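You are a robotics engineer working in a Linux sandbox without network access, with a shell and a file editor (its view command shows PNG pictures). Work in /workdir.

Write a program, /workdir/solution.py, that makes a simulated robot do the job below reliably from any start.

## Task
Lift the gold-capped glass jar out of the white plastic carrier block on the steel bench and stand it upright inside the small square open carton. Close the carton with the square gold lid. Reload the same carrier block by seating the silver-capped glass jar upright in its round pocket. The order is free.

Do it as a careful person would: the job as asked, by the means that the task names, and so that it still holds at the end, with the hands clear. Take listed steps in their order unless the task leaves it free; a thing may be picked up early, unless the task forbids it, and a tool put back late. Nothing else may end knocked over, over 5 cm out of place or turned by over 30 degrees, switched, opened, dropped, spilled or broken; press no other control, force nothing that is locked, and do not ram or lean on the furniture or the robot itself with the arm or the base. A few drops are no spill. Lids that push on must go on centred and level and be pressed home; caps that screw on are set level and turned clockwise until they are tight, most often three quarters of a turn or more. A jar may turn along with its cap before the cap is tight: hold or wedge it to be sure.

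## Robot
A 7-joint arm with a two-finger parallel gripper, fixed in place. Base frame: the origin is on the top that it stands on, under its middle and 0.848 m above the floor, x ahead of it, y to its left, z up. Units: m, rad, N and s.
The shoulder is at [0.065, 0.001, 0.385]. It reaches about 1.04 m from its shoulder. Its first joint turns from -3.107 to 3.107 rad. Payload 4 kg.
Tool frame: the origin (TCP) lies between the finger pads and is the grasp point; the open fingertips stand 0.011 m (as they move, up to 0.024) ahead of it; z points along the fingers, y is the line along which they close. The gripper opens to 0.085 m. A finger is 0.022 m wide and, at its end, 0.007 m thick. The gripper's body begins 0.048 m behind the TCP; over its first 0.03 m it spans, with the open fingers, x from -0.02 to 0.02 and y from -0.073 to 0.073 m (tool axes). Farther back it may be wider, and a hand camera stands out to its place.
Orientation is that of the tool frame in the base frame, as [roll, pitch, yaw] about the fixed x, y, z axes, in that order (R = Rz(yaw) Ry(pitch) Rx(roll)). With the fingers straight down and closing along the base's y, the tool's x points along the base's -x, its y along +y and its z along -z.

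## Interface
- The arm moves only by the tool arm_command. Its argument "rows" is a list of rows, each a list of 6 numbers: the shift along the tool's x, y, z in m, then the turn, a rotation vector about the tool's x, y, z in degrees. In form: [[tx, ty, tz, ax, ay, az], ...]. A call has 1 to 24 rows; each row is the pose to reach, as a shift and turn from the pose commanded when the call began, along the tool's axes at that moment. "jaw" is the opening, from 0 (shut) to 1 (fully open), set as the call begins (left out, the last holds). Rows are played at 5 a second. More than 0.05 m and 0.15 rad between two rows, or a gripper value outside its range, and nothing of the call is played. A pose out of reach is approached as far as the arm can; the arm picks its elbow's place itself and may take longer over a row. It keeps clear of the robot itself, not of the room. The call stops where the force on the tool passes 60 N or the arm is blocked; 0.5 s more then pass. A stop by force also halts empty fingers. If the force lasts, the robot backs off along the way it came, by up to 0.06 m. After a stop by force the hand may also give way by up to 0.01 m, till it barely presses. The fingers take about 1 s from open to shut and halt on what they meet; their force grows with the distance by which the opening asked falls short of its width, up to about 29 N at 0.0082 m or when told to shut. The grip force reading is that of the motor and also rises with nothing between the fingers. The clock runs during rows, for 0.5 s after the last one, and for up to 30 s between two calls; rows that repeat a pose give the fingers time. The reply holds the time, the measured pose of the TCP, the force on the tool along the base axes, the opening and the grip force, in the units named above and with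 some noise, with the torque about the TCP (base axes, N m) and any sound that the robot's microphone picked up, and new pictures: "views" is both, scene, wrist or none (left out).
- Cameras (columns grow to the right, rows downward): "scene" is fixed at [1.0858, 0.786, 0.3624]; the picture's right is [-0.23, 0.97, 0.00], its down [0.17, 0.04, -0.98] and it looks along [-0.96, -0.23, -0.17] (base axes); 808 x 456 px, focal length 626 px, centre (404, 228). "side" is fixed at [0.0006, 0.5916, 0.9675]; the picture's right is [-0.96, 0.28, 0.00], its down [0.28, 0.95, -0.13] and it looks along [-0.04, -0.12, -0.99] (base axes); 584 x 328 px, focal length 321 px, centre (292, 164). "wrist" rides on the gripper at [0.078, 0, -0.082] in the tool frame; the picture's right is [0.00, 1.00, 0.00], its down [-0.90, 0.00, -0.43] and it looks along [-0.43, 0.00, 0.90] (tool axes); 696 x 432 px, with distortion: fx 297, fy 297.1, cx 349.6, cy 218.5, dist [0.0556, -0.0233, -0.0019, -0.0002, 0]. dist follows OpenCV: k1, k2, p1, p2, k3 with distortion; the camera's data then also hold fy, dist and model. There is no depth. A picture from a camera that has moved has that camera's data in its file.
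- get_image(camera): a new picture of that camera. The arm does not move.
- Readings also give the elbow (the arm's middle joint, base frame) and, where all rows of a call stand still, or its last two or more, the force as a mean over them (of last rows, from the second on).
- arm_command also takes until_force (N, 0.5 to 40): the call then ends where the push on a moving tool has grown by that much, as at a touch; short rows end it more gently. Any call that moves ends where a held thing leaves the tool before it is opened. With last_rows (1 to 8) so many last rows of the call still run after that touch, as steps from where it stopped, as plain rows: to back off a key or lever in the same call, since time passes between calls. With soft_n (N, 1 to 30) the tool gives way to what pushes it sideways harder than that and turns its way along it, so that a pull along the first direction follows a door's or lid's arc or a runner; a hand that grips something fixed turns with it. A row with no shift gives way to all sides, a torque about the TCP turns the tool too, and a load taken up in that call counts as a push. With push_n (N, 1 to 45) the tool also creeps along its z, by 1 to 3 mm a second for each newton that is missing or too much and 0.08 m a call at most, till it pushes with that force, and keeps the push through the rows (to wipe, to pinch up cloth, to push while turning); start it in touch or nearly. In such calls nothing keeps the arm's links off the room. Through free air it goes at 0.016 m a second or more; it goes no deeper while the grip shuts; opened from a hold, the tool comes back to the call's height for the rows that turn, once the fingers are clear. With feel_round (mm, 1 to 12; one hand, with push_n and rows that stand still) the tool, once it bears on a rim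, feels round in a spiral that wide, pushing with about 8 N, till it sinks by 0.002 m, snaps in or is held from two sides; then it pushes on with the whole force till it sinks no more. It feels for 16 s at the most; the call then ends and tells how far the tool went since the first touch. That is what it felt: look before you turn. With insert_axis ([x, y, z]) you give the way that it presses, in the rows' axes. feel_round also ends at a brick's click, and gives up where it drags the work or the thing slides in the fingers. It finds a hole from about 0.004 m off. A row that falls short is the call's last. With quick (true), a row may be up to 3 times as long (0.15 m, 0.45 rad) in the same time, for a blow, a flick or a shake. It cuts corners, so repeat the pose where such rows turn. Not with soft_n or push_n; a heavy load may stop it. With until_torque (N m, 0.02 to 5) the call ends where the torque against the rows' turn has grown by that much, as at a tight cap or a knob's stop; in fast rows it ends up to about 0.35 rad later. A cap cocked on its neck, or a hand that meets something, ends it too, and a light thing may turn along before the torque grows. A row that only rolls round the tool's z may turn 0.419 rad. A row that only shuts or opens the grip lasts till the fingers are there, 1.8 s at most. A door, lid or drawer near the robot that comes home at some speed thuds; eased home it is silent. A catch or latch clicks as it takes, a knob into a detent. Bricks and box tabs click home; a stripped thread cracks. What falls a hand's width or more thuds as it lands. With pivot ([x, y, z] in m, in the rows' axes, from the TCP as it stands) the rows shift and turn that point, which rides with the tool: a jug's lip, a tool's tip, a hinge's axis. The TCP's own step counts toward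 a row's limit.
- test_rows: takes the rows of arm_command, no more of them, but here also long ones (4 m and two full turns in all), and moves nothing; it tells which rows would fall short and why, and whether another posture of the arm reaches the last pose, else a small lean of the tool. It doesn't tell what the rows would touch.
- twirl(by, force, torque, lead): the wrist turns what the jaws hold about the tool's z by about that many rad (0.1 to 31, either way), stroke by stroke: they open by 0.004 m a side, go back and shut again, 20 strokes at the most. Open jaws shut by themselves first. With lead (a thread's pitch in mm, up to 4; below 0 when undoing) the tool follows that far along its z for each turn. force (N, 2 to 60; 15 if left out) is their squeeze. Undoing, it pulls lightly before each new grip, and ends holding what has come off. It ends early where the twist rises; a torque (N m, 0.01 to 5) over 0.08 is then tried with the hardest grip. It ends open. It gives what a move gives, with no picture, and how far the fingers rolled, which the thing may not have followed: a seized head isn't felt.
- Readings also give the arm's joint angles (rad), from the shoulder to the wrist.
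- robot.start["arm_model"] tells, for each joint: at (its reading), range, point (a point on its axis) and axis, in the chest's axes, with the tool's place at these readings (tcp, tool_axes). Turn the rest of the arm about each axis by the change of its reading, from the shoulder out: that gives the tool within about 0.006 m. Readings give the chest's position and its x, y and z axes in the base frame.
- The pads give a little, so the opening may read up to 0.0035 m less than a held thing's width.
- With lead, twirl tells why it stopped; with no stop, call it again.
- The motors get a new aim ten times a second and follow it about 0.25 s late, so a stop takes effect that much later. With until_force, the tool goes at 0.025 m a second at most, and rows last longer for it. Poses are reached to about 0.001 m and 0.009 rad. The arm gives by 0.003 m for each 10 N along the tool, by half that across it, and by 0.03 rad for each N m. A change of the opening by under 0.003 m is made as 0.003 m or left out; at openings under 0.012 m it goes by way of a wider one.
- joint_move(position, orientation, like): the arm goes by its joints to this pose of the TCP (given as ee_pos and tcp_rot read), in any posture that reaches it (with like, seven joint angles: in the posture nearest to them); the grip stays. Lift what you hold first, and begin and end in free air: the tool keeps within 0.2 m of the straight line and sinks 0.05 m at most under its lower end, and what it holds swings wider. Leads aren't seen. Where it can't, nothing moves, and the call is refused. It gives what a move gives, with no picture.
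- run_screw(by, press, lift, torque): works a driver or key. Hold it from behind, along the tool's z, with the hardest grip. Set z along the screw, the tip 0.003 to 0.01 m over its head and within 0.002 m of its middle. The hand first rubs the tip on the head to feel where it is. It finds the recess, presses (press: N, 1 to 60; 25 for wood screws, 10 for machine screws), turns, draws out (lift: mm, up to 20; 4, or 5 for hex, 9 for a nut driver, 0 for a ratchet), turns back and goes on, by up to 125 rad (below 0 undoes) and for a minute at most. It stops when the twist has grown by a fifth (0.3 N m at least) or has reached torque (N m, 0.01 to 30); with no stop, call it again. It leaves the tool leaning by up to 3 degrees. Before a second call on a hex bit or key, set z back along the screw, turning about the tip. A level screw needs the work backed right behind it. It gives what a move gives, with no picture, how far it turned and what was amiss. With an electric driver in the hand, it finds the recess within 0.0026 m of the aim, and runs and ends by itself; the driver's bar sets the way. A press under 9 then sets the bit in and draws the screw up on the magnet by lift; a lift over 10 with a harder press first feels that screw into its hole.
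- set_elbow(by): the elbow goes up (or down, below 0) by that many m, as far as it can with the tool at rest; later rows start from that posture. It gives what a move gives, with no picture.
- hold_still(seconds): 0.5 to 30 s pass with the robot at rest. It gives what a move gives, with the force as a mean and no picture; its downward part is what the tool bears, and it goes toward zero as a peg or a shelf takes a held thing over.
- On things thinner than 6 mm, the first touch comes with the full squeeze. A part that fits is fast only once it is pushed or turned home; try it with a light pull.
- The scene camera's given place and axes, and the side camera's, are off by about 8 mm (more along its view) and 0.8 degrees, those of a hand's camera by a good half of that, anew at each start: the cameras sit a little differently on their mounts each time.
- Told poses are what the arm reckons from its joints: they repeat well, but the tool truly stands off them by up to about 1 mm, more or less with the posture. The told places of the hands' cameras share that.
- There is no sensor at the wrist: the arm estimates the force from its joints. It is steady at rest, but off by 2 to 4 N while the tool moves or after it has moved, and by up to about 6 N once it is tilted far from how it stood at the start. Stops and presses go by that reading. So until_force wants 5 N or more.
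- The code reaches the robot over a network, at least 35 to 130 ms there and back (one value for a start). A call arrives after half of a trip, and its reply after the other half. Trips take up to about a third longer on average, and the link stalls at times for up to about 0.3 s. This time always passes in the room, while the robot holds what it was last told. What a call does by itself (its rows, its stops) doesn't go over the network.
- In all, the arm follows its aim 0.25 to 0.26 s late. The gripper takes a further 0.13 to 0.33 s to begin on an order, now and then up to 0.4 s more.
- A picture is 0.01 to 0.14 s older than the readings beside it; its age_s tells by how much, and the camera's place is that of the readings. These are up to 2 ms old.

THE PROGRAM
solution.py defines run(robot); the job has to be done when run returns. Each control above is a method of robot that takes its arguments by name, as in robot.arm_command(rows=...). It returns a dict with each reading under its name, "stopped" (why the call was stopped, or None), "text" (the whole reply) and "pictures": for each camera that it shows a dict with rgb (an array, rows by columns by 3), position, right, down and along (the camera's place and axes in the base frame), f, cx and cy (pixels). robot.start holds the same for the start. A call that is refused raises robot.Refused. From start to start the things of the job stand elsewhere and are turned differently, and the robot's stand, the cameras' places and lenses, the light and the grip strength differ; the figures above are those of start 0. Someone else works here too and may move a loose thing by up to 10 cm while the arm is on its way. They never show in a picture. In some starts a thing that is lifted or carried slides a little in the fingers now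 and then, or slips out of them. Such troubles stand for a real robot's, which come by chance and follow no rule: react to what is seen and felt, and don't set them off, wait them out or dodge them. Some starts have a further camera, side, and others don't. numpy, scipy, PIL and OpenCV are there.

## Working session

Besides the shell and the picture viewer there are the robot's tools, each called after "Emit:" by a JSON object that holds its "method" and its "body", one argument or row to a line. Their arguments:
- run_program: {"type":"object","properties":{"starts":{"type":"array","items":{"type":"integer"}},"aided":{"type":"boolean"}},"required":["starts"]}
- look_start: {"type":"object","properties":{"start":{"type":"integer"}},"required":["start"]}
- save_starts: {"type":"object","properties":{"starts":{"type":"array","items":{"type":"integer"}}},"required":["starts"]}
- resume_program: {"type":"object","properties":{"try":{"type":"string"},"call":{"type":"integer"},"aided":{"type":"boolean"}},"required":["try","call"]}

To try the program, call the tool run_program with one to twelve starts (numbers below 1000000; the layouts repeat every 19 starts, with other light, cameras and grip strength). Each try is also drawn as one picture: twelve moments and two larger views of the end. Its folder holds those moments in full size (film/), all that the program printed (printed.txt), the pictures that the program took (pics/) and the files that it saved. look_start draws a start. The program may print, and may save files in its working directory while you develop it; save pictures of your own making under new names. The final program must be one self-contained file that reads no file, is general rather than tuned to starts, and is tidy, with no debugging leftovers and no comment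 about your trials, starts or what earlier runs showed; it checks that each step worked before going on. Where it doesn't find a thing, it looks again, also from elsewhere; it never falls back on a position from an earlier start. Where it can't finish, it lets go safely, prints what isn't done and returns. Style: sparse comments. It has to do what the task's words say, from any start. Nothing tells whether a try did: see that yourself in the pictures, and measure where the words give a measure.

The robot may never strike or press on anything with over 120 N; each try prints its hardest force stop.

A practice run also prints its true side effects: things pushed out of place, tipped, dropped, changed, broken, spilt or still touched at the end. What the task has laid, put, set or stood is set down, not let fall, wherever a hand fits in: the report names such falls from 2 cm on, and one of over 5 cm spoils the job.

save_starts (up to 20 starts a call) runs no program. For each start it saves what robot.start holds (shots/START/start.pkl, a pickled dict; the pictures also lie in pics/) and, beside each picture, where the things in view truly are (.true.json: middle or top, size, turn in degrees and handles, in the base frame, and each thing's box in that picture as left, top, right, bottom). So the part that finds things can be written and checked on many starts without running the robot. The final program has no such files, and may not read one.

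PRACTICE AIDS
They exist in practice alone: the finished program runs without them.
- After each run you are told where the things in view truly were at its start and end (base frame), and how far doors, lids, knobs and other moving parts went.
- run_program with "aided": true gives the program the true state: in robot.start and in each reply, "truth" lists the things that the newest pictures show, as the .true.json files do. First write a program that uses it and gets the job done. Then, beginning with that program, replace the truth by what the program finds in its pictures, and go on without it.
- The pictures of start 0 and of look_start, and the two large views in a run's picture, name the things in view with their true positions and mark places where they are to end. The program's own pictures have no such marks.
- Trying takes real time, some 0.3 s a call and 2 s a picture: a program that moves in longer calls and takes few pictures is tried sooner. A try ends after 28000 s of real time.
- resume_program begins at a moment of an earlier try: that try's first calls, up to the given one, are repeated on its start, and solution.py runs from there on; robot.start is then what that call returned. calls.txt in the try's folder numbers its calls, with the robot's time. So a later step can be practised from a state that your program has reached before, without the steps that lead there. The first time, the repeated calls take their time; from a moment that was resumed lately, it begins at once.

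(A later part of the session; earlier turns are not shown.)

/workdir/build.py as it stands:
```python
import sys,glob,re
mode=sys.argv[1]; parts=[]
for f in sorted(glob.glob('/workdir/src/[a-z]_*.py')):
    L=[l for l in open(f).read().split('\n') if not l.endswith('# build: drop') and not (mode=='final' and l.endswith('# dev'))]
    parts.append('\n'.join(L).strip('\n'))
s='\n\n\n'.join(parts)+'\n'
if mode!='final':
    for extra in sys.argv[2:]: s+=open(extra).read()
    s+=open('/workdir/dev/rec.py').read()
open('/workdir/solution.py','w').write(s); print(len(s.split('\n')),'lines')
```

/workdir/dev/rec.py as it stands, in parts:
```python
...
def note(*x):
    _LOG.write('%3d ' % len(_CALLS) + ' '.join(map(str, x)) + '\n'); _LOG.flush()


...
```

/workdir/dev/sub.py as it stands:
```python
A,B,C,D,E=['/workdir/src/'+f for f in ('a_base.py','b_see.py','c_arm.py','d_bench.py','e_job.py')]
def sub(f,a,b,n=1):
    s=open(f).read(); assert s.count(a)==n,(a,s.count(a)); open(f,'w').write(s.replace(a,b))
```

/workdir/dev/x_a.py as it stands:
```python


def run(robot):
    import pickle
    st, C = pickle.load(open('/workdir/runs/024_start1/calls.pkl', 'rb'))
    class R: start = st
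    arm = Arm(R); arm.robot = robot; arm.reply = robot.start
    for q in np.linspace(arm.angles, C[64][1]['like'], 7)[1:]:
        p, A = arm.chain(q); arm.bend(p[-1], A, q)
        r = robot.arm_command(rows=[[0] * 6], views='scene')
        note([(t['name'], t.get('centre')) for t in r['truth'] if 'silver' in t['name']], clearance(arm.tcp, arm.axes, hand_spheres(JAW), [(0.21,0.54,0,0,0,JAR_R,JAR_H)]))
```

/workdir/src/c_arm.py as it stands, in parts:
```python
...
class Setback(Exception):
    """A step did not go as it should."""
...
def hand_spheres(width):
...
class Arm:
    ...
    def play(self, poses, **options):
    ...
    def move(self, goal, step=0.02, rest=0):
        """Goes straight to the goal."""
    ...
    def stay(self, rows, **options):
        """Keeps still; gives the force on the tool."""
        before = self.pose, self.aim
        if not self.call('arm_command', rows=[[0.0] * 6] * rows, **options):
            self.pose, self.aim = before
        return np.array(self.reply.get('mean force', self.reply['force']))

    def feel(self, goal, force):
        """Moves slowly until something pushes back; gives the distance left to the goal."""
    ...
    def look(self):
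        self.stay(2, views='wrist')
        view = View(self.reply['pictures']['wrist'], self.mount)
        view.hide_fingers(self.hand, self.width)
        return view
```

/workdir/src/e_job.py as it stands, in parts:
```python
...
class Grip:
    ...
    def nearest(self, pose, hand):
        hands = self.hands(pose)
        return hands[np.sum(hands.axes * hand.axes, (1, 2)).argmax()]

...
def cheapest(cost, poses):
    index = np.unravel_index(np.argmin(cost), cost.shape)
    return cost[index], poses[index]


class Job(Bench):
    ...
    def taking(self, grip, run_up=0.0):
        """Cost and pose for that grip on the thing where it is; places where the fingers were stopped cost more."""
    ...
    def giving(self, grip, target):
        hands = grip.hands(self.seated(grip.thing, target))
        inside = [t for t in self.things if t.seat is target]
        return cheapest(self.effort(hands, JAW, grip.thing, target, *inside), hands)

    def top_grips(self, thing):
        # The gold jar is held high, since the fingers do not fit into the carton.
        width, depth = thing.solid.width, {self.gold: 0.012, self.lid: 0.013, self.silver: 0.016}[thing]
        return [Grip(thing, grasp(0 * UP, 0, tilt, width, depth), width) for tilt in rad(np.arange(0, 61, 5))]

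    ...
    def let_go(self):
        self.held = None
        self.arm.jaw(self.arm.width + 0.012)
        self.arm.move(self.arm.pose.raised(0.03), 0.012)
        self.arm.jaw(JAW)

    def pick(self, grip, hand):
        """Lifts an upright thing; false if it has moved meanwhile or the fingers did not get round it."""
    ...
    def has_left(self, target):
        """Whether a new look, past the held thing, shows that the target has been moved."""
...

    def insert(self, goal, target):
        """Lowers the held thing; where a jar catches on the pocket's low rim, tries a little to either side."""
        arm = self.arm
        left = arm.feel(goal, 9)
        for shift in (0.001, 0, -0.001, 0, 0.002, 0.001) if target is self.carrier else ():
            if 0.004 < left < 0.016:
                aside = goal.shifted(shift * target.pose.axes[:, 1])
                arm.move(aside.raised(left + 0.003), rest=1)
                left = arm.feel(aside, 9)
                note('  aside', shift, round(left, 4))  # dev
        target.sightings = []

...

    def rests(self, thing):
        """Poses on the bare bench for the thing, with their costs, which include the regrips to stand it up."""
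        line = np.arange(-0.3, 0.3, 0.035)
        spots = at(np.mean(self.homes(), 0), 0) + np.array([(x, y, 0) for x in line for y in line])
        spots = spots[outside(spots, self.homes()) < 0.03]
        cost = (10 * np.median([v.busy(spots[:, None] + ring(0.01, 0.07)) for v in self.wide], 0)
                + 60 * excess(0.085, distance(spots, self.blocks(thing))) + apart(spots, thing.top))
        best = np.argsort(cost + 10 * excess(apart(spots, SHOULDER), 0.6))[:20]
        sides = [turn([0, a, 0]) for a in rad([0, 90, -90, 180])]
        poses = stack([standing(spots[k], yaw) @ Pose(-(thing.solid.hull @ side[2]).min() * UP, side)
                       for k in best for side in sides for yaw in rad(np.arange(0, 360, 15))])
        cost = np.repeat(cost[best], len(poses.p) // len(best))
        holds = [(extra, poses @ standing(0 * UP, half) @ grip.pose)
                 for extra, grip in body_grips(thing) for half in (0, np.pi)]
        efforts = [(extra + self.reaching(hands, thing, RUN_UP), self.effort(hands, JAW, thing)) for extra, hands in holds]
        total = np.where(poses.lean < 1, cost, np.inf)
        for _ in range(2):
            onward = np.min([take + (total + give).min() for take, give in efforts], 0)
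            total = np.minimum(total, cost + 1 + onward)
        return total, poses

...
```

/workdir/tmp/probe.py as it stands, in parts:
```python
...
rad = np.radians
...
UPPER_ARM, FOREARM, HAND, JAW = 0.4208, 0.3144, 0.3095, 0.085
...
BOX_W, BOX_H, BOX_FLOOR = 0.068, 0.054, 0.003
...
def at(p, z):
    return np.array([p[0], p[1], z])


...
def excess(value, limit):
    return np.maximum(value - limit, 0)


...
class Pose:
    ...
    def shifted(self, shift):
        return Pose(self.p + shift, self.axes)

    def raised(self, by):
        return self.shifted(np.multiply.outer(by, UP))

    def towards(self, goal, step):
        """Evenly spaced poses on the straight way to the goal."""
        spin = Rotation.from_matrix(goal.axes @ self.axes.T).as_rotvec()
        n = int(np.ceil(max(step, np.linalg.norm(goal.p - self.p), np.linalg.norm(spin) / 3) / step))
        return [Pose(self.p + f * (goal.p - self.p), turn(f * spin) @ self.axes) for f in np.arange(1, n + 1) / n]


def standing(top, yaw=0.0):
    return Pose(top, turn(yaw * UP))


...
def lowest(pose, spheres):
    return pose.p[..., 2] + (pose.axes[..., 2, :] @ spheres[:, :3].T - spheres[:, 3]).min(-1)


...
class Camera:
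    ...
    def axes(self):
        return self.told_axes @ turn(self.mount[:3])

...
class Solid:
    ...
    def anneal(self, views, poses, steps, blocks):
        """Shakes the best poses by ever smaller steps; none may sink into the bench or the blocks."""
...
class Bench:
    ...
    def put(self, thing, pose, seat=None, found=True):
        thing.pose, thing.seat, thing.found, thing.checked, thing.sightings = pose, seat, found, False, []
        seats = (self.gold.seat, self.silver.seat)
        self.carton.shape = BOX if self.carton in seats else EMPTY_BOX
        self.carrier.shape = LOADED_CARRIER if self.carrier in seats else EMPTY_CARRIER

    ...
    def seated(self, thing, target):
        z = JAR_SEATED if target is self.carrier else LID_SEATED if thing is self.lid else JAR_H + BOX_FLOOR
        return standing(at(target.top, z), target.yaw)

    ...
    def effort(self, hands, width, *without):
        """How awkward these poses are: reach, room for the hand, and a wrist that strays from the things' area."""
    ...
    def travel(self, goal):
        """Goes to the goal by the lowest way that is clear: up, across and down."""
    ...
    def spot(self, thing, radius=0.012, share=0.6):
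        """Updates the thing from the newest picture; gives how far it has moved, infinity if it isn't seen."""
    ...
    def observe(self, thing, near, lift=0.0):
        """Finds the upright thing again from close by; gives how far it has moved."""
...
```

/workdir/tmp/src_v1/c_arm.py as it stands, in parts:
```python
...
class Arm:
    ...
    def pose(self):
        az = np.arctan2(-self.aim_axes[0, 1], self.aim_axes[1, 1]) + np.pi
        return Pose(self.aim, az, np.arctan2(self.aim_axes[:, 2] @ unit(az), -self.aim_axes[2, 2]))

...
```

View /workdir/tmp/s.png

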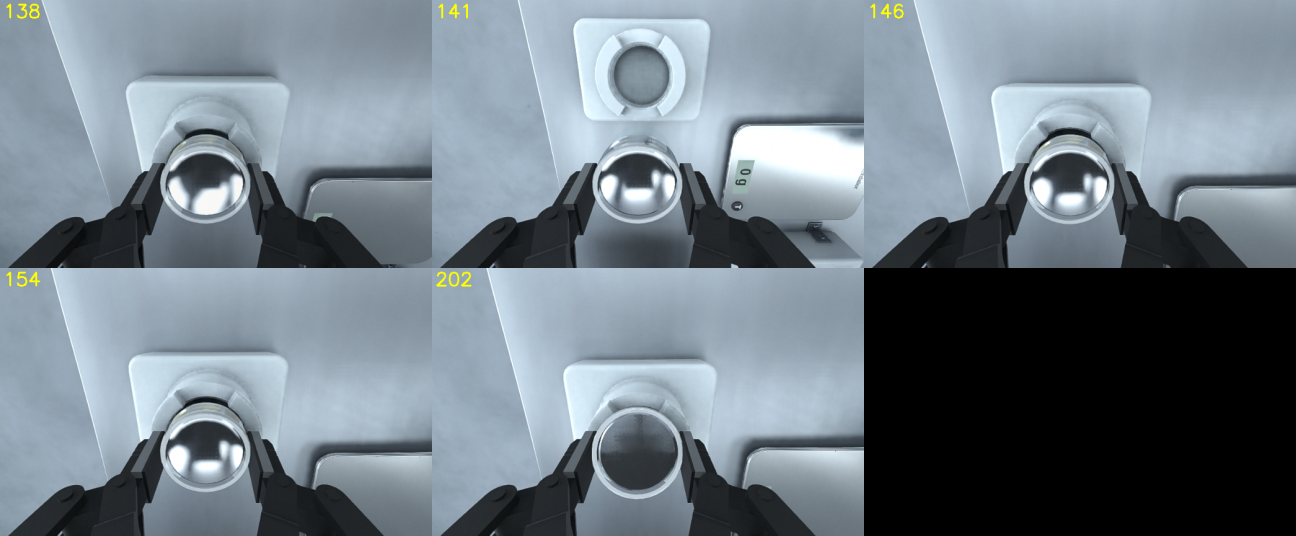

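```bash
cd /workdir/dev && cat > e3.py <<'EOF'
from sub import *
s=open(E).read()
i=s.index("    def insert(self, goal, target):"); j=s.index("    def rests(self, thing):")
open(E,'w').write(s[:i]+'''    def insert(self, target, depth):
        """Lowers the held thing by that much; true if it is home. A jar may catch on the low rim in the
        gaps of the carrier's collar, and is then eased and tried a little to either side."""
        arm, grip = self.arm, self.held
        for shift in (0, 0.001, -0.001, 0.0015, -0.0015):
            seat = self.seated(grip.thing, target)
            goal = grip.nearest(seat.shifted(shift * target.pose.axes[:, 1]), arm.pose)
            short = excess(BOX_H + 0.0015, lowest(goal, hand_spheres(arm.width))) if grip.thing is self.gold else -0.001
            arm.move(goal.raised(depth + 0.004), 0.01, rest=1)
            arm.feel(goal.raised(short), 9)
            target.sightings = []
            if self.has_left(target) and self.spot(target, share=0.3) > 0.012:
                return False
            load = grip.load(arm.hand)
            depth = load.p[2] - seat.p[2]
            note('in', shift, load.p - seat.p, np.degrees(load.lean).round(1))  # dev
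            if depth < short + 0.005 and load.lean < rad(7):
                return True
            if target is not self.carrier or depth > 0.02 or self.spot(target, share=0.3) > 0.012:
                break
        return False

    def place(self, target):
        """Brings the held thing into its seat, and lets go once it is home."""
        arm, grip = self.arm, self.held
        thing = grip.thing
        depth = target.z + thing.solid.height - self.seated(thing, target).p[2]
        for _ in range(4):
            cost, hand = self.giving(grip, target)
            if np.isinf(cost):
                raise Setback(f'the {target.name} is out of reach')
            if self.observe(target, hand.raised(depth), 0.014) > 0.01:
                continue
            above = grip.nearest(self.seated(thing, target), hand).raised(depth + 0.012)
            self.travel(above)
            if self.has_left(target):
                continue
            if self.insert(target, depth):
                self.put(thing, self.seated(thing, target), target)
                return self.let_go()
            arm.move(arm.pose.raised(above.p[2] - arm.pose.p[2]), 0.01)
        raise Setback(f'the {thing.name} did not go home')

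'''+s[j:])
EOF
python3 e3.py; cat > x_seat.py <<'EOF'

RESUME = ('038_start407', 104)
_pl = Job.place
def _trial(self, target):
    if target is not self.carrier: return _pl(self, target)
    arm, grip = self.arm, self.held
    for dx, dy in ((0, 0), (0, 1), (0, -1.5), (1.5, 0), (0, 2), (0, -2.5), (-1.5, 1), (1, -1.5), (-2.5, 0), (2, 2), (0, 3), (0, -1)):
        hands = grip.hands(self.seated(grip.thing, target))
        cost = self.effort(hands, JAW, grip.thing, target) + ACROSS * (hands.axes[..., 1] @ target.pose.axes[:, 0]) ** 2
        hand = cheapest(cost, hands)[1]
        self.observe(target, hand.raised(0.027), 0.014)
        was = target.top
        target.pose = target.pose.shifted([dx / 1e3, dy / 1e3, 0])
        above = grip.nearest(self.seated(self.silver, target), hand).raised(0.039)
        self.travel(above); self.look()
        note('TRIAL', dx, dy, was, self.insert(target, 0.027))
        arm.move(arm.pose.raised(above.p[2] - arm.pose.p[2]), 0.01)
    raise SystemExit
Job.place = _trial
EOF
echo "ACROSS = 10" > x_a.py; cd .. && python3 build.py dev dev/x_seat.py dev/x_a.py
```

```text
1664 lines
```

Emit:
{"method": "resume_program", "body": {
  "try": "038_start407",
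  "call": 104
}}

```text
start 407: the program ran to its end; ended at 584 s after 237 calls; force stops 0; side effects: stock jar/cap is still touched; picture: runs/040_start407/film.png
truly, at the start (base frame, m): gold-capped cream jar middle [0.025, 0.55, 0.083], turned -90.0 degrees; gift box top [0.04, 0.872, 0.003], turned 63.0 degrees; carton lid middle [0.19, 0.883, 0.008], turned 22.0 degrees; jar carton middle [0.04, 0.872, 0.027], turned 63.0 degrees; silver-capped cream jar middle [0.21, 0.59, 0.021], turned -90.0 degrees; puck top [0.025, 0.55, 0.062], turned -90.0 degrees; jar cap middle [0.025, 0.55, 0.1], turned -90.0 degrees; check scale tare button middle [0.179, 0.34, 0.019], slid to -0.0 (shut 0.0, open 0.002); jar cap middle [0.21, 0.59, 0.038], turned -90.0 degrees; jar puck middle [0.025, 0.55, 0.044], turned -90.0 degrees; outfeed start button middle [0.205, 0.23, 0.068], slid to -0.0 (shut 0.0, open 0.003); check scale middle [0.265, 0.395, 0.009], turned -90.0 degrees; press ram middle [0.46, 0.41, 0.185], slid to -0.0 (shut 0.0, open 0.056); capper button middle [0.29, 0.235, 0.068], slid to -0.0 (shut 0.0, open 0.003); outfeed stop button middle [0.205, 0.17, 0.068], slid to -0.0 (shut 0.0, open 0.003); counter reset button middle [0.29, 0.175, 0.068], slid to -0.0 (shut 0.0, open 0.003)
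truly, at the end (base frame, m): gift box top [0.04, 0.872, 0.003], turned 63.0 degrees; carton lid middle [0.19, 0.883, 0.008], turned 22.0 degrees; jar carton middle [0.04, 0.872, 0.027], turned 63.0 degrees; silver-capped cream jar middle [-0.01, 0.551, 0.122], turned 3.0 degrees; puck top [-0.009, 0.55, 0.062], turned -94.0 degrees; jar cap middle [-0.01, 0.551, 0.14], turned 3.0 degrees; jar puck middle [-0.009, 0.55, 0.044], turned -94.0 degrees; packing drawer middle [0.052, 0.57, -0.11], slid to 0.0 (shut 0.0, open 0.34); check scale tare button middle [0.179, 0.34, 0.019], slid to -0.0 (shut 0.0, open 0.002); jar cap middle [0.04, 0.876, 0.042], turned -87.0 degrees; check scale middle [0.265, 0.395, 0.009], turned -90.0 degrees; outfeed start button middle [0.205, 0.23, 0.068], slid to -0.0 (shut 0.0, open 0.003); inner plug middle [0.364, 0.593, 0.007], turned -90.0 degrees; inner plug middle [0.364, 0.657, 0.007], turned -90.0 degrees; inner plug middle [0.364, 0.722, 0.007], turned -90.0 degrees; capper button middle [0.29, 0.235, 0.068], slid to -0.0 (shut 0.0, open 0.003)
truly, parts that move: check scale tare button slides from 0 (shut) to 2 (open) mm: -0 at the start, -0 to -0 on the way, -0 at the end; outfeed start button slides from 0 (shut) to 3 (open) mm: -0 at the start, -0 to -0 on the way, -0 at the end; press ram slides from 0 (shut) to 56 (open) mm: -0 at the start, -0 to -0 on the way, -0 at the end; capper button slides from 0 (shut) to 3 (open) mm: -0 at the start, -0 to -0 on the way, -0 at the end; outfeed stop button slides from 0 (shut) to 3 (open) mm: -0 at the start, -0 to -0 on the way, -0 at the end; counter reset button slides from 0 (shut) to 3 (open) mm: -0 at the start, -0 to -0 on the way, -0 at the end; packing drawer slides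 from 0 (shut) to 340 (open) mm: 0 at the start, 0 to 0 on the way, 0 at the end; seals drawer slides from 0 (shut) to 340 (open) mm: 0 at the start, 0 to 0 on the way, 0 at the end
```

```bash
cd /workdir && d=$(ls -d runs/04* | tail -1); echo $d; cat $d/printed.txt; grep -E "TRIAL| in |SETBACK|Trace" $d/log.txt | tail -n +2 | cut -c1-100; echo "ACROSS = 0" > dev/x_a.py; python3 build.py dev dev/x_seat.py dev/x_a.py
```

```text
runs/040_start407
117   STOP stopped in row 7: the force on the tool changed by as much as was asked; the commanded po
120 in 0 [0.0004 0.0005 0.0006] 0.2
120 TRIAL 0 0 [0.025  0.5509 0.089 ] True
128   STOP stopped in row 7: the force on the tool changed by as much as was asked; the commanded po
131 in 0 [0.0002 0.     0.0007] 0.1
131 TRIAL 0 1 [0.0253 0.5507 0.089 ] True
139   STOP stopped in row 8: the force on the tool changed by as much as was asked; the commanded po
142 in 0 [-0.0012  0.0015  0.0012] 0.6
142 TRIAL 0 -1.5 [0.0252 0.5517 0.089 ] True
151 in 0 [-0.0003  0.0002 -0.0007] 0.2
151 TRIAL 1.5 0 [0.0257 0.5513 0.089 ] True
159   STOP stopped in row 8: the force on the tool changed by as much as was asked; the commanded po
161   STOP stopped in row 2: the force on the tool changed by as much as was asked; the commanded po
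162 in 0 [ 0.     -0.0006  0.0101] 0.1
165   STOP stopped in row 4: the force on the tool changed by as much as was asked; the commanded po
167   STOP stopped in row 3: the force on the tool changed by as much as was asked; the commanded po
169   STOP stopped in row 3: the force on the tool changed by as much as was asked; the commanded po
170 in 0.001 [ 0.0008 -0.0006  0.0096] 0.5
173   STOP stopped in row 4: the force on the tool changed by as much as was asked; the commanded po
175 in -0.001 [0.0009 0.0006 0.0096] 0.3
178   STOP stopped in row 4: the force on the tool changed by as much as was asked; the commanded po
181 in 0.0015 [-0.001  -0.0014  0.0001] 0.5
181 TRIAL 0 2 [0.0261 0.5514 0.089 ] True
189   STOP stopped in row 8: the force on the tool changed by as much as was asked; the commanded po
191   STOP stopped in row 3: the force on the tool changed by as much as was asked; the commanded po
192 in 0 [-0.0003  0.0014  0.0107] 0.3
195   STOP stopped in row 4: the force on the tool changed by as much as was asked; the commanded po
197   STOP stopped in row 3: the force on the tool changed by as much as was asked; the commanded po
198 in 0.001 [ 0.0007 -0.0016  0.0107] 0.3
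201   STOP stopped in row 3: the force on the tool changed by as much as was asked; the commanded po
203   STOP stopped in row 3: the force on the tool changed by as much as was asked; the commanded po
204 in -0.001 [0.0018 0.0015 0.0093] 3.1
208 in 0.0015 [-0.0004 -0.0013 -0.0009] 0.2
208 TRIAL 0 -2.5 [0.0179 0.5499 0.089 ] True
216   STOP stopped in row 7: the force on the tool changed by as much as was asked; the commanded po
218   STOP stopped in row 3: the force on the tool changed by as much as was asked; the commanded po
219 in 0 [0.0005 0.0004 0.0096] 0.1
222   STOP stopped in row 4: the force on the tool changed by as much as was asked; the commanded po
224   STOP stopped in row 3: the force on the tool changed by as much as was asked; the commanded po
225 in 0.001 [-0.0009 -0.0009  0.0094] 1.1
228   STOP stopped in row 3: the force on the tool changed by as much as was asked; the commanded po
231 in -0.001 [ 0.0009  0.0009 -0.0048] 9.3
235 in 0.0015 [-0.0022 -0.0017  0.0054] 6.6
238   STOP stopped in row 3: the force on the tool changed by as much as was asked; the commanded po
240   STOP stopped in row 3: the force on the tool changed by as much as was asked; the commanded po
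241 in -0.0015 [-0.0037  0.0016  0.0143] 6.6
241 TRIAL -1.5 1 [0.0125 0.5494 0.089 ] False
249   STOP stopped in row 9: the force on the tool changed by as much as was asked; the commanded po
251   STOP stopped in row 4: the force on the tool changed by as much as was asked; the commanded po
252 in 0 [0.0004 0.0001 0.0103] 3.0
255   STOP stopped in row 3: the force on the tool changed by as much as was asked; the commanded po
257   STOP stopped in row 3: the force on the tool changed by as much as was asked; the commanded po
258 in 0.001 [ 0.001  -0.0008  0.0109] 0.2
261   STOP stopped in row 3: the force on the tool changed by as much as was asked; the commanded po
263   STOP stopped in row 3: the force on the tool changed by as much as was asked; the commanded po
264 in -0.001 [-0.0037  0.0014  0.012 ] 0.2
268 in 0.0015 [-0.0038 -0.0006  0.0073] 7.0
271   STOP stopped in row 4: the force on the tool changed by as much as was asked; the commanded po
273   STOP stopped in row 3: the force on the tool changed by as much as was asked; the commanded po
274 in -0.0015 [ 0.0029  0.0012 -0.004 ] 22.8
274 TRIAL 1 -1.5 [-0.0073  0.5544  0.089 ] False
287   STOP stopped in row 9: the force on the tool changed by as much as was asked; the commanded po
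289   STOP stopped in row 3: the force on the tool changed by as much as was asked; the commanded po
290 in 0 [0.0007 0.0004 0.0097] 0.1
294 in 0.001 [-0.0044 -0.0008 -0.0031] 16.8
298 in -0.001 [0.0064 0.0003 0.0027] 8.9
302 in 0.0015 [-0.0007 -0.0018 -0.0003] 0.0
302 TRIAL -2.5 0 [-0.0026  0.5541  0.089 ] True
310   STOP stopped in row 8: the force on the tool changed by as much as was asked; the commanded po
312 in 0 [-0.0008 -0.0009  0.0107] 0.4
315   STOP stopped in row 4: the force on the tool changed by as much as was asked; the commanded po
318 in 0.001 [-0.0007 -0.0012 -0.0002] 0.5
318 TRIAL 2 2 [-0.0102  0.5521  0.089 ] True
326   STOP stopped in row 9: the force on the tool changed by as much as was asked; the commanded po
329 in 0 [-0.0013  0.0006  0.0011] 0.5
329 TRIAL 0 3 [-0.0121  0.5507  0.089 ] True
337   STOP stopped in row 8: the force on the tool changed by as much as was asked; the commanded po
340 in 0 [-0.001   0.0002  0.0009] 0.8
340 TRIAL 0 -1 [-0.0112  0.5532  0.089 ] True
1664 lines
```

Emit:
{"method": "resume_program", "body": {
  "try": "038_start407",
  "call": 104
}}

```text
start 407: the program ran to its end; ended at 500 s after 184 calls; force stops 0; side effects: stock jar/cap is still touched; picture: runs/041_start407/film.png
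truly, at the start (base frame, m): gold-capped cream jar middle [0.025, 0.55, 0.083], turned -90.0 degrees; gift box top [0.04, 0.872, 0.003], turned 63.0 degrees; carton lid middle [0.19, 0.883, 0.008], turned 22.0 degrees; jar carton middle [0.04, 0.872, 0.027], turned 63.0 degrees; silver-capped cream jar middle [0.21, 0.59, 0.021], turned -90.0 degrees; puck top [0.025, 0.55, 0.062], turned -90.0 degrees; jar cap middle [0.025, 0.55, 0.1], turned -90.0 degrees; check scale tare button middle [0.179, 0.34, 0.019], slid to -0.0 (shut 0.0, open 0.002); jar cap middle [0.21, 0.59, 0.038], turned -90.0 degrees; jar puck middle [0.025, 0.55, 0.044], turned -90.0 degrees; outfeed start button middle [0.205, 0.23, 0.068], slid to -0.0 (shut 0.0, open 0.003); check scale middle [0.265, 0.395, 0.009], turned -90.0 degrees; press ram middle [0.46, 0.41, 0.185], slid to -0.0 (shut 0.0, open 0.056); capper button middle [0.29, 0.235, 0.068], slid to -0.0 (shut 0.0, open 0.003); outfeed stop button middle [0.205, 0.17, 0.068], slid to -0.0 (shut 0.0, open 0.003); counter reset button middle [0.29, 0.175, 0.068], slid to -0.0 (shut 0.0, open 0.003)
truly, at the end (base frame, m): gift box top [0.04, 0.872, 0.003], turned 63.0 degrees; carton lid middle [0.19, 0.883, 0.008], turned 22.0 degrees; jar carton middle [0.04, 0.872, 0.027], turned 63.0 degrees; silver-capped cream jar middle [0.002, 0.521, 0.124], turned -47.0 degrees; puck top [0.003, 0.52, 0.062], turned -90.0 degrees; jar cap middle [0.002, 0.522, 0.141], turned -47.0 degrees; jar puck middle [0.003, 0.52, 0.044], turned -90.0 degrees; packing drawer middle [0.052, 0.57, -0.11], slid to 0.0 (shut 0.0, open 0.34); check scale tare button middle [0.179, 0.34, 0.019], slid to -0.0 (shut 0.0, open 0.002); check scale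 middle [0.265, 0.395, 0.009], turned -90.0 degrees; outfeed start button middle [0.205, 0.23, 0.068], slid to -0.0 (shut 0.0, open 0.003); jar cap middle [0.04, 0.876, 0.042], turned -87.0 degrees; inner plug middle [0.364, 0.593, 0.007], turned -90.0 degrees; capper button middle [0.29, 0.235, 0.068], slid to -0.0 (shut 0.0, open 0.003); outfeed stop button middle [0.205, 0.17, 0.068], slid to -0.0 (shut 0.0, open 0.003); inner plug middle [0.364, 0.657, 0.007], turned -90.0 degrees
truly, parts that move: check scale tare button slides from 0 (shut) to 2 (open) mm: -0 at the start, -0 to -0 on the way, -0 at the end; outfeed start button slides from 0 (shut) to 3 (open) mm: -0 at the start, -0 to -0 on the way, -0 at the end; press ram slides from 0 (shut) to 56 (open) mm: -0 at the start, -0 to -0 on the way, -0 at the end; capper button slides from 0 (shut) to 3 (open) mm: -0 at the start, -0 to -0 on the way, -0 at the end; outfeed stop button slides from 0 (shut) to 3 (open) mm: -0 at the start, -0 to -0 on the way, -0 at the end; counter reset button slides from 0 (shut) to 3 (open) mm: -0 at the start, -0 to -0 on the way, -0 at the end; packing drawer slides from 0 (shut) to 340 (open) mm: 0 at the start, 0 to 0 on the way, 0 at the end; gripper lift switch turns from 0 (shut) to 90 (open) degrees: 0 at the start, 0 to 0 on the way, 0 at the end
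```

```bash
cd /workdir && d=$(ls -d runs/04* | tail -1); echo $d; cat $d/printed.txt; grep -E "TRIAL| in |SETBACK|Trace" $d/log.txt | tail -n +2 | cut -c1-100
```

```text
runs/041_start407
114   STOP stopped in row 8: the force on the tool changed by as much as was asked; the commanded po
116   STOP stopped in row 3: the force on the tool changed by as much as was asked; the commanded po
119 in 0 [0.0006 0.0037 0.0039] 12.9
123 in 0.001 [0.0001 0.0008 0.0003] 0.3
123 TRIAL 0 0 [0.0283 0.5498 0.089 ] True
131   STOP stopped in row 7: the force on the tool changed by as much as was asked; the commanded po
134 in 0 [-0.      0.0007 -0.0001] 0.2
134 TRIAL 0 1 [0.0261 0.5475 0.089 ] True
142   STOP stopped in row 9: the force on the tool changed by as much as was asked; the commanded po
144   STOP stopped in row 3: the force on the tool changed by as much as was asked; the commanded po
145 in 0 [0.0003 0.0011 0.0108] 2.4
148   STOP stopped in row 4: the force on the tool changed by as much as was asked; the commanded po
150   STOP stopped in row 3: the force on the tool changed by as much as was asked; the commanded po
152   STOP stopped in row 3: the force on the tool changed by as much as was asked; the commanded po
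154   STOP stopped in row 2: the force on the tool changed by as much as was asked; the commanded po
155 in 0.001 [0.0004 0.0017 0.0029] 14.5
159 in -0.001 [-0.001  -0.0008  0.001 ] 1.5
159 TRIAL 0 -1.5 [0.0246 0.5494 0.089 ] True
168 in 0 [0.0006 0.0004 0.0008] 0.4
168 TRIAL 1.5 0 [0.0202 0.5428 0.089 ] True
176   STOP stopped in row 6: the force on the tool changed by as much as was asked; the commanded po
179 in 0 [ 0.0002 -0.0001  0.0009] 0.3
179 TRIAL 0 2 [0.0202 0.5427 0.089 ] True
187   STOP stopped in row 9: the force on the tool changed by as much as was asked; the commanded po
190 in 0 [0.0005 0.0057 0.0069] 6.1
194 in 0.001 [ 0.0002 -0.0002  0.0016] 0.4
194 TRIAL 0 -2.5 [0.0184 0.5441 0.089 ] True
202   STOP stopped in row 6: the force on the tool changed by as much as was asked; the commanded po
204   STOP stopped in row 5: the force on the tool changed by as much as was asked; the commanded po
207 in 0 [0.0007 0.0043 0.005 ] 0.5
207 TRIAL -1.5 1 [0.0164 0.5399 0.089 ] False
215   STOP stopped in row 8: the force on the tool changed by as much as was asked; the commanded po
217   STOP stopped in row 4: the force on the tool changed by as much as was asked; the commanded po
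219   STOP stopped in row 3: the force on the tool changed by as much as was asked; the commanded po
221   STOP stopped in row 3: the force on the tool changed by as much as was asked; the commanded po
222 in 0 [0.0001 0.003  0.008 ] 0.6
222 TRIAL 1 -1.5 [0.013  0.5338 0.089 ] False
233   STOP stopped in row 6: the force on the tool changed by as much as was asked; the commanded po
235   STOP stopped in row 5: the force on the tool changed by as much as was asked; the commanded po
237   STOP stopped in row 3: the force on the tool changed by as much as was asked; the commanded po
239   STOP stopped in row 3: the force on the tool changed by as much as was asked; the commanded po
240 in 0 [-0.0002  0.0021  0.0015] 1.6
240 TRIAL -2.5 0 [0.013  0.5267 0.089 ] True
257 in 0 [0.0002 0.0003 0.    ] 1.2
257 TRIAL 2 2 [0.0072 0.5255 0.089 ] True
271 in 0 [ 0.001  -0.0006  0.0001] 0.4
271 TRIAL 0 3 [0.0068 0.5237 0.089 ] True
284   STOP stopped in row 8: the force on the tool changed by as much as was asked; the commanded po
287 in 0 [-0.001  -0.0006 -0.0001] 0.2
287 TRIAL 0 -1 [0.0042 0.5239 0.089 ] True
```

```bash
cd /workdir && cat > dev/x_seat.py <<'EOF'

RESUME = ('038_start407', 104)
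_pl = Job.place
def _trial(self, target):
    if target is not self.carrier: return _pl(self, target)
    arm = self.arm
    for dx, dy in ((0, 0), (0, 1), (0, -1.5), (1.5, 0), (0, 2), (0, -2.5), (-1.5, 1), (1, -1.5), (-2.5, 0), (2, 2), (0, 3), (0, -1)):
        grip = self.held
        hand = self.giving(grip, target)[1]
        self.observe(target, hand.raised(0.027), 0.014)
        was = target.top
        seat = self.seated(self.silver, target)
        goal = grip.nearest(seat.shifted([dx / 1e3, dy / 1e3, 0]), hand)
        self.travel(goal.raised(0.039)); arm.move(goal.raised(0.031), 0.01, rest=1)
        arm.stay(2)
        arm.play(arm.pose.towards(goal.raised(-0.001), 0.004), until_force=9)
        self.look(); load = grip.load(arm.hand)
        self.put(self.silver, seat, target); target.sightings = []
        self.let_go()
        self.look()
        sc, q = self.silver.solid.anneal([self.view], seat[None], (0.004, 0.003, 0.002, 0.001, 0.0005), [])
        note('TRIAL', dx, dy, was[:2], 'stop', (1e3 * (load.p - seat.p)).round(1), np.degrees(load.lean).round(1), 'after', round(sc, 2), (1e3 * (q.p - seat.p)).round(1), np.degrees(q.lean).round(1))
        self.silver.pose = standing(q.p if q.p[2] > seat.p[2] + 0.004 else at(q.p, seat.p[2]))
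        g = self.top_grips(self.silver)[0]
        for _ in range(3):
            if self.pick(g, self.taking(g)[1]): break
    raise SystemExit
Job.place = _trial
EOF
python3 build.py dev dev/x_seat.py
```

```text
1672 lines
```

Emit:
{"method": "resume_program", "body": {
  "try": "038_start407",
  "call": 104
}}

```text
start 407: the program ran to its end; ended at 418 s after 143 calls; force stops 0; side effects: none; picture: runs/042_start407/film.png
truly, at the start (base frame, m): gold-capped cream jar middle [0.025, 0.55, 0.083], turned -90.0 degrees; gift box top [0.04, 0.872, 0.003], turned 63.0 degrees; carton lid middle [0.19, 0.883, 0.008], turned 22.0 degrees; jar carton middle [0.04, 0.872, 0.027], turned 63.0 degrees; silver-capped cream jar middle [0.21, 0.59, 0.021], turned -90.0 degrees; puck top [0.025, 0.55, 0.062], turned -90.0 degrees; jar cap middle [0.025, 0.55, 0.1], turned -90.0 degrees; check scale tare button middle [0.179, 0.34, 0.019], slid to -0.0 (shut 0.0, open 0.002); jar cap middle [0.21, 0.59, 0.038], turned -90.0 degrees; jar puck middle [0.025, 0.55, 0.044], turned -90.0 degrees; outfeed start button middle [0.205, 0.23, 0.068], slid to -0.0 (shut 0.0, open 0.003); check scale middle [0.265, 0.395, 0.009], turned -90.0 degrees; press ram middle [0.46, 0.41, 0.185], slid to -0.0 (shut 0.0, open 0.056); capper button middle [0.29, 0.235, 0.068], slid to -0.0 (shut 0.0, open 0.003); outfeed stop button middle [0.205, 0.17, 0.068], slid to -0.0 (shut 0.0, open 0.003); counter reset button middle [0.29, 0.175, 0.068], slid to -0.0 (shut 0.0, open 0.003)
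truly, at the end (base frame, m): gift box top [0.04, 0.872, 0.003], turned 63.0 degrees; carton lid middle [0.19, 0.883, 0.008], turned 22.0 degrees; jar carton middle [0.04, 0.872, 0.027], turned 63.0 degrees; silver-capped cream jar middle [0.011, 0.553, 0.083], turned -89.0 degrees; puck top [0.011, 0.553, 0.062], turned -90.0 degrees; jar cap middle [0.011, 0.553, 0.1], turned -89.0 degrees; jar puck middle [0.011, 0.553, 0.044], turned -90.0 degrees; packing drawer middle [0.052, 0.57, -0.11], slid to 0.0 (shut 0.0, open 0.34); check scale tare button middle [0.179, 0.34, 0.019], slid to -0.0 (shut 0.0, open 0.002); check scale middle [0.265, 0.395, 0.009], turned -90.0 degrees; jar cap middle [0.04, 0.876, 0.042], turned -87.0 degrees; outfeed start button middle [0.205, 0.23, 0.068], slid to -0.0 (shut 0.0, open 0.003); inner plug middle [0.364, 0.593, 0.007], turned -90.0 degrees; inner plug middle [0.364, 0.657, 0.007], turned -90.0 degrees; capper button middle [0.29, 0.235, 0.068], slid to -0.0 (shut 0.0, open 0.003); outfeed stop button middle [0.205, 0.17, 0.068], slid to -0.0 (shut 0.0, open 0.003)
truly, parts that move: check scale tare button slides from 0 (shut) to 2 (open) mm: -0 at the start, -0 to -0 on the way, -0 at the end; outfeed start button slides from 0 (shut) to 3 (open) mm: -0 at the start, -0 to -0 on the way, -0 at the end; press ram slides from 0 (shut) to 56 (open) mm: -0 at the start, -0 to -0 on the way, -0 at the end; capper button slides from 0 (shut) to 3 (open) mm: -0 at the start, -0 to -0 on the way, -0 at the end; outfeed stop button slides from 0 (shut) to 3 (open) mm: -0 at the start, -0 to -0 on the way, -0 at the end; counter reset button slides from 0 (shut) to 3 (open) mm: -0 at the start, -0 to -0 on the way, -0 at the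 end; packing drawer slides from 0 (shut) to 340 (open) mm: 0 at the start, 0 to 0 on the way, 0 at the end
 File "solution.py", line 1617, in _trial
    hand = self.giving(grip, target)[1]
           ~~~~~~~~~~~^^^^^^^^^^^^^^
  File "solution.py", line 1284, in giving
    hands = grip.hands(self.seated(grip.thing, target))
            ^^^^^^^^^^
AttributeError: 'NoneType' object has no attribute 'hands'
```

```bash
cd /workdir && d=$(ls -d runs/04* | tail -1); echo $d; cat $d/printed.txt; grep -E "TRIAL|SETBACK|Trace" $d/log.txt | cut -c1-130
```

```text
runs/042_start407
 File "solution.py", line 1617, in _trial
    hand = self.giving(grip, target)[1]
           ~~~~~~~~~~~^^^^^^^^^^^^^^
  File "solution.py", line 1284, in giving
    hands = grip.hands(self.seated(grip.thing, target))
            ^^^^^^^^^^
AttributeError: 'NoneType' object has no attribute 'hands'

118 TRIAL 0 0 [0.0282 0.5499] stop [-0.1 -0.4 -0.7] 0.1 after 0.76 [ 0.5 -1.4 -1.9] 0.2
140 TRIAL 0 1 [0.0275 0.5497] stop [0.2 0.7 0.3] 0.2 after 0.77 [ 0.1 -1.5 -1.8] 1.2
162 TRIAL 0 -1.5 [0.0278 0.5494] stop [-0.3 -1.1 -0.1] 0.3 after 0.77 [-0.2 -1.1 -0.9] 1.3
184 TRIAL 1.5 0 [0.027  0.5494] stop [0.6 0.2 0.3] 0.3 after 0.77 [ 0.2 -0.2 -1.1] 1.4
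206 TRIAL 0 2 [0.0156 0.5491] stop [0.1 2.7 1.9] 0.4 after 0.76 [-0.2 -0.6 -0.5] 1.9
247 Traceback (most recent call last):
```

```bash
cd /workdir && awk '($1>=184 && $1<=200) || $1>=206' runs/042_start407/log.txt | grep -vE "travel|follow" | cut -c1-125 | head -60
```

```text
184 TRIAL 1.5 0 [0.027  0.5494] stop [0.6 0.2 0.3] 0.3 after 0.77 [ 0.2 -0.2 -1.1] 1.4
185   play [0.0273 0.5491 0.1749] [ 0.2357 -0.1362 -0.2   ] [-0.6, -0.2, -0.7] 0.0852 0.1 
186 spot silver-capped jar 0.012 [([0.0281, 0.5499], 0.84, 1.0, -1.0), ([0.0273, 0.553], 0.69, 1.0, -0.2)]
187   play [0.0215 0.5494 0.1419] [-0.3879 -0.0199 -0.1   ] [0.5, -1.2, 0.0] 0.0852 0.0 
188 spot silver-capped jar 0.012 [([0.0212, 0.5493], 0.84, 1.0, -0.2)]
189   play [0.0212 0.5493 0.1339] [ 0.5334 -0.1795 -0.3   ] [-1.0, -1.8, 0.6] 0.0852 0.1 
191   play [0.0212 0.5493 0.1149] [ 0.2334  0.6205 -0.7   ] [-0.4, -0.8, 1.3] 0.0852 0.1 
192 spot silver-capped jar 0.012 [([0.0213, 0.549], 0.89, 1.0, 0.3)]
193   jaw 0.05 0.0556 16.6
194 spot silver-capped jar 0.012 [([0.0179, 0.5495], 0.93, 0.75, 0.3), ([0.027, 0.5379], 0.08, 0.79, 0.2)]
194 held silver-capped jar 0.92 [ 0.5453 -0.0738  0.7261] 0.6
195   play [0.0212 0.5493 0.1549] [-0.1666 -0.0795 -0.2   ] [0.0, -2.4, -2.0] 0.0556 16.4 
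196   play [0.0334 0.4895 0.1777] [ 0.0433 -0.0692 -0.3   ] [-0.9, -0.7, -1.1] 0.0556 16.4 
197 held silver-capped jar 0.92 [ 0.5166 -0.0253  0.7195] 0.3
197 spot carrier block 0.012 [([0.0224, 0.5494], 0.26, 0.99, -0.1), ([0.0216, 0.5556], 0.16, 0.85, 2.0)]
197 spot carrier block 0.13 [([0.0156, 0.5491], 0.94, 0.99, 0.7), ([0.0339, 0.5318], 0.29, 0.76, -0.9)]
198   play [0.0222 0.5512 0.1557] [0.3484 0.276  0.    ] [-0.4, -2.1, -0.1] 0.0556 16.2 
199   play [0.0222 0.5512 0.1477] [-0.8516  0.276  -0.8   ] [0.0, -2.6, -0.5] 0.0556 16.7 
206 TRIAL 0 2 [0.0156 0.5491] stop [0.1 2.7 1.9] 0.4 after 0.76 [-0.2 -0.6 -0.5] 1.9
207   play [0.0154 0.5485 0.1749] [ 0.5049  0.0915 -0.6   ] [-0.9, 0.2, -0.8] 0.0852 0.1 
208 spot silver-capped jar 0.012 [([0.0157, 0.5489], 0.86, 1.0, -1.0)]
209   play [0.0154 0.5475 0.1419] [-0.0925 -0.0481  0.3   ] [-1.2, -1.1, 1.5] 0.0852 0.1 
210 spot silver-capped jar 0.012 [([0.0156, 0.5479], 0.84, 1.0, -0.5)]
211   play [0.0156 0.5479 0.1339] [0.5695 0.6145 0.    ] [-1.6, -1.5, 0.4] 0.0852 0.0 
213   play [0.0156 0.5479 0.1149] [-0.2305  0.0145 -0.7   ] [-0.7, -0.9, 1.8] 0.0852 0.1 
214 spot silver-capped jar 0.012 [([0.0155, 0.5473], 0.9, 1.0, 0.2)]
215   jaw 0.05 0.0556 16.5
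216 spot silver-capped jar 0.012 [([0.0107, 0.5484], 0.92, 0.74, 0.3), ([0.0228, 0.5366], 0.03, 0.79, 0.4)]
217   jaw 0.0676 0.0676 0.1
218   play [0.0156 0.5479 0.1449] [-0.8305  0.6145  0.6   ] [-1.0, -0.3, -1.0] 0.0676 0.0 
219   jaw 0.085 0.0852 0.1
220   play [0.0107 0.5486 0.1749] [ 0.5263 -0.4268 -0.2   ] [-0.9, 0.9, -0.2] 0.0852 0.0 
221 spot silver-capped jar 0.012 [([0.0109, 0.5476], 0.87, 1.0, -0.4)]
222   play [0.0119 0.5431 0.1419] [-0.0376 -0.3531 -0.1   ] [0.2, -0.2, 2.9] 0.0852 0.1 
223 spot silver-capped jar 0.012 [([0.012, 0.5428], 0.91, 1.0, 0.4)]
224   play [0.0136 0.5376 0.1339] [-0.0791  0.0797 -0.2   ] [-0.2, -1.5, 0.0] 0.0852 0.1 
226   play [0.0136 0.5376 0.1149] [-0.0791 -0.1203  0.    ] [-1.4, -1.7, 0.9] 0.0852 0.0 
227 spot silver-capped jar 0.012 [([0.0138, 0.5374], 0.93, 1.0, 0.2)]
228   jaw 0.05 0.0552 16.5
229 spot silver-capped jar 0.012 [([0.0098, 0.5355], 0.95, 0.75, 0.2)]
230   jaw 0.0672 0.0676 0.2
231   play [0.0136 0.5376 0.1449] [ 0.0209 -0.3203 -0.1   ] [0.9, -1.5, -0.4] 0.0672 0.1 
232   jaw 0.085 0.0852 0.1
235   play [0.0101 0.5337 0.1749] [ 0.0439 -0.1705  0.    ] [-0.2, -0.4, -1.6] 0.0852 0.0 
236 spot silver-capped jar 0.012 [([0.0031, 0.538], 0.85, 1.0, -1.0)]
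237   play [0.0016 0.5344 0.1419] [ 0.091 -0.079 -0.2  ] [0.0, -1.1, 0.2] 0.0852 0.0 
238 spot silver-capped jar 0.012 [([0.0011, 0.5338], 0.85, 1.0, -0.2)]
239   play [0.0011 0.5338 0.1339] [ 0.4362 -0.0249 -0.4   ] [-0.3, -2.0, -0.7] 0.0852 0.1 
241   play [0.0011 0.5338 0.1149] [ 0.0362  0.4751 -0.4   ] [-0.8, -1.5, 1.4] 0.0852 0.1 
242 spot silver-capped jar 0.012 [([0.0015, 0.534], 0.96, 1.0, -0.1)]
243   jaw 0.05 0.0524 15.9
244 spot silver-capped jar 0.012 [([-0.0023, 0.5363], 1.0, 0.71, -0.1), ([-0.0017, 0.5395], 0.77, 0.72, -0.1)]
245   jaw 0.0644 0.0644 0.0
246   play [0.0011 0.5338 0.1449] [-0.3638 -0.1249  0.1   ] [-0.2, -1.9, -0.5] 0.0644 0.0 
247   jaw 0.085 0.0852 0.1
247 Traceback (most recent call last):
  File "solution.py", line 1669, in run
    try: _run(_Rec(robot))
         ~~~~^^^^^^^^^^^^^
  File "solution.py", line 1605, in run
```

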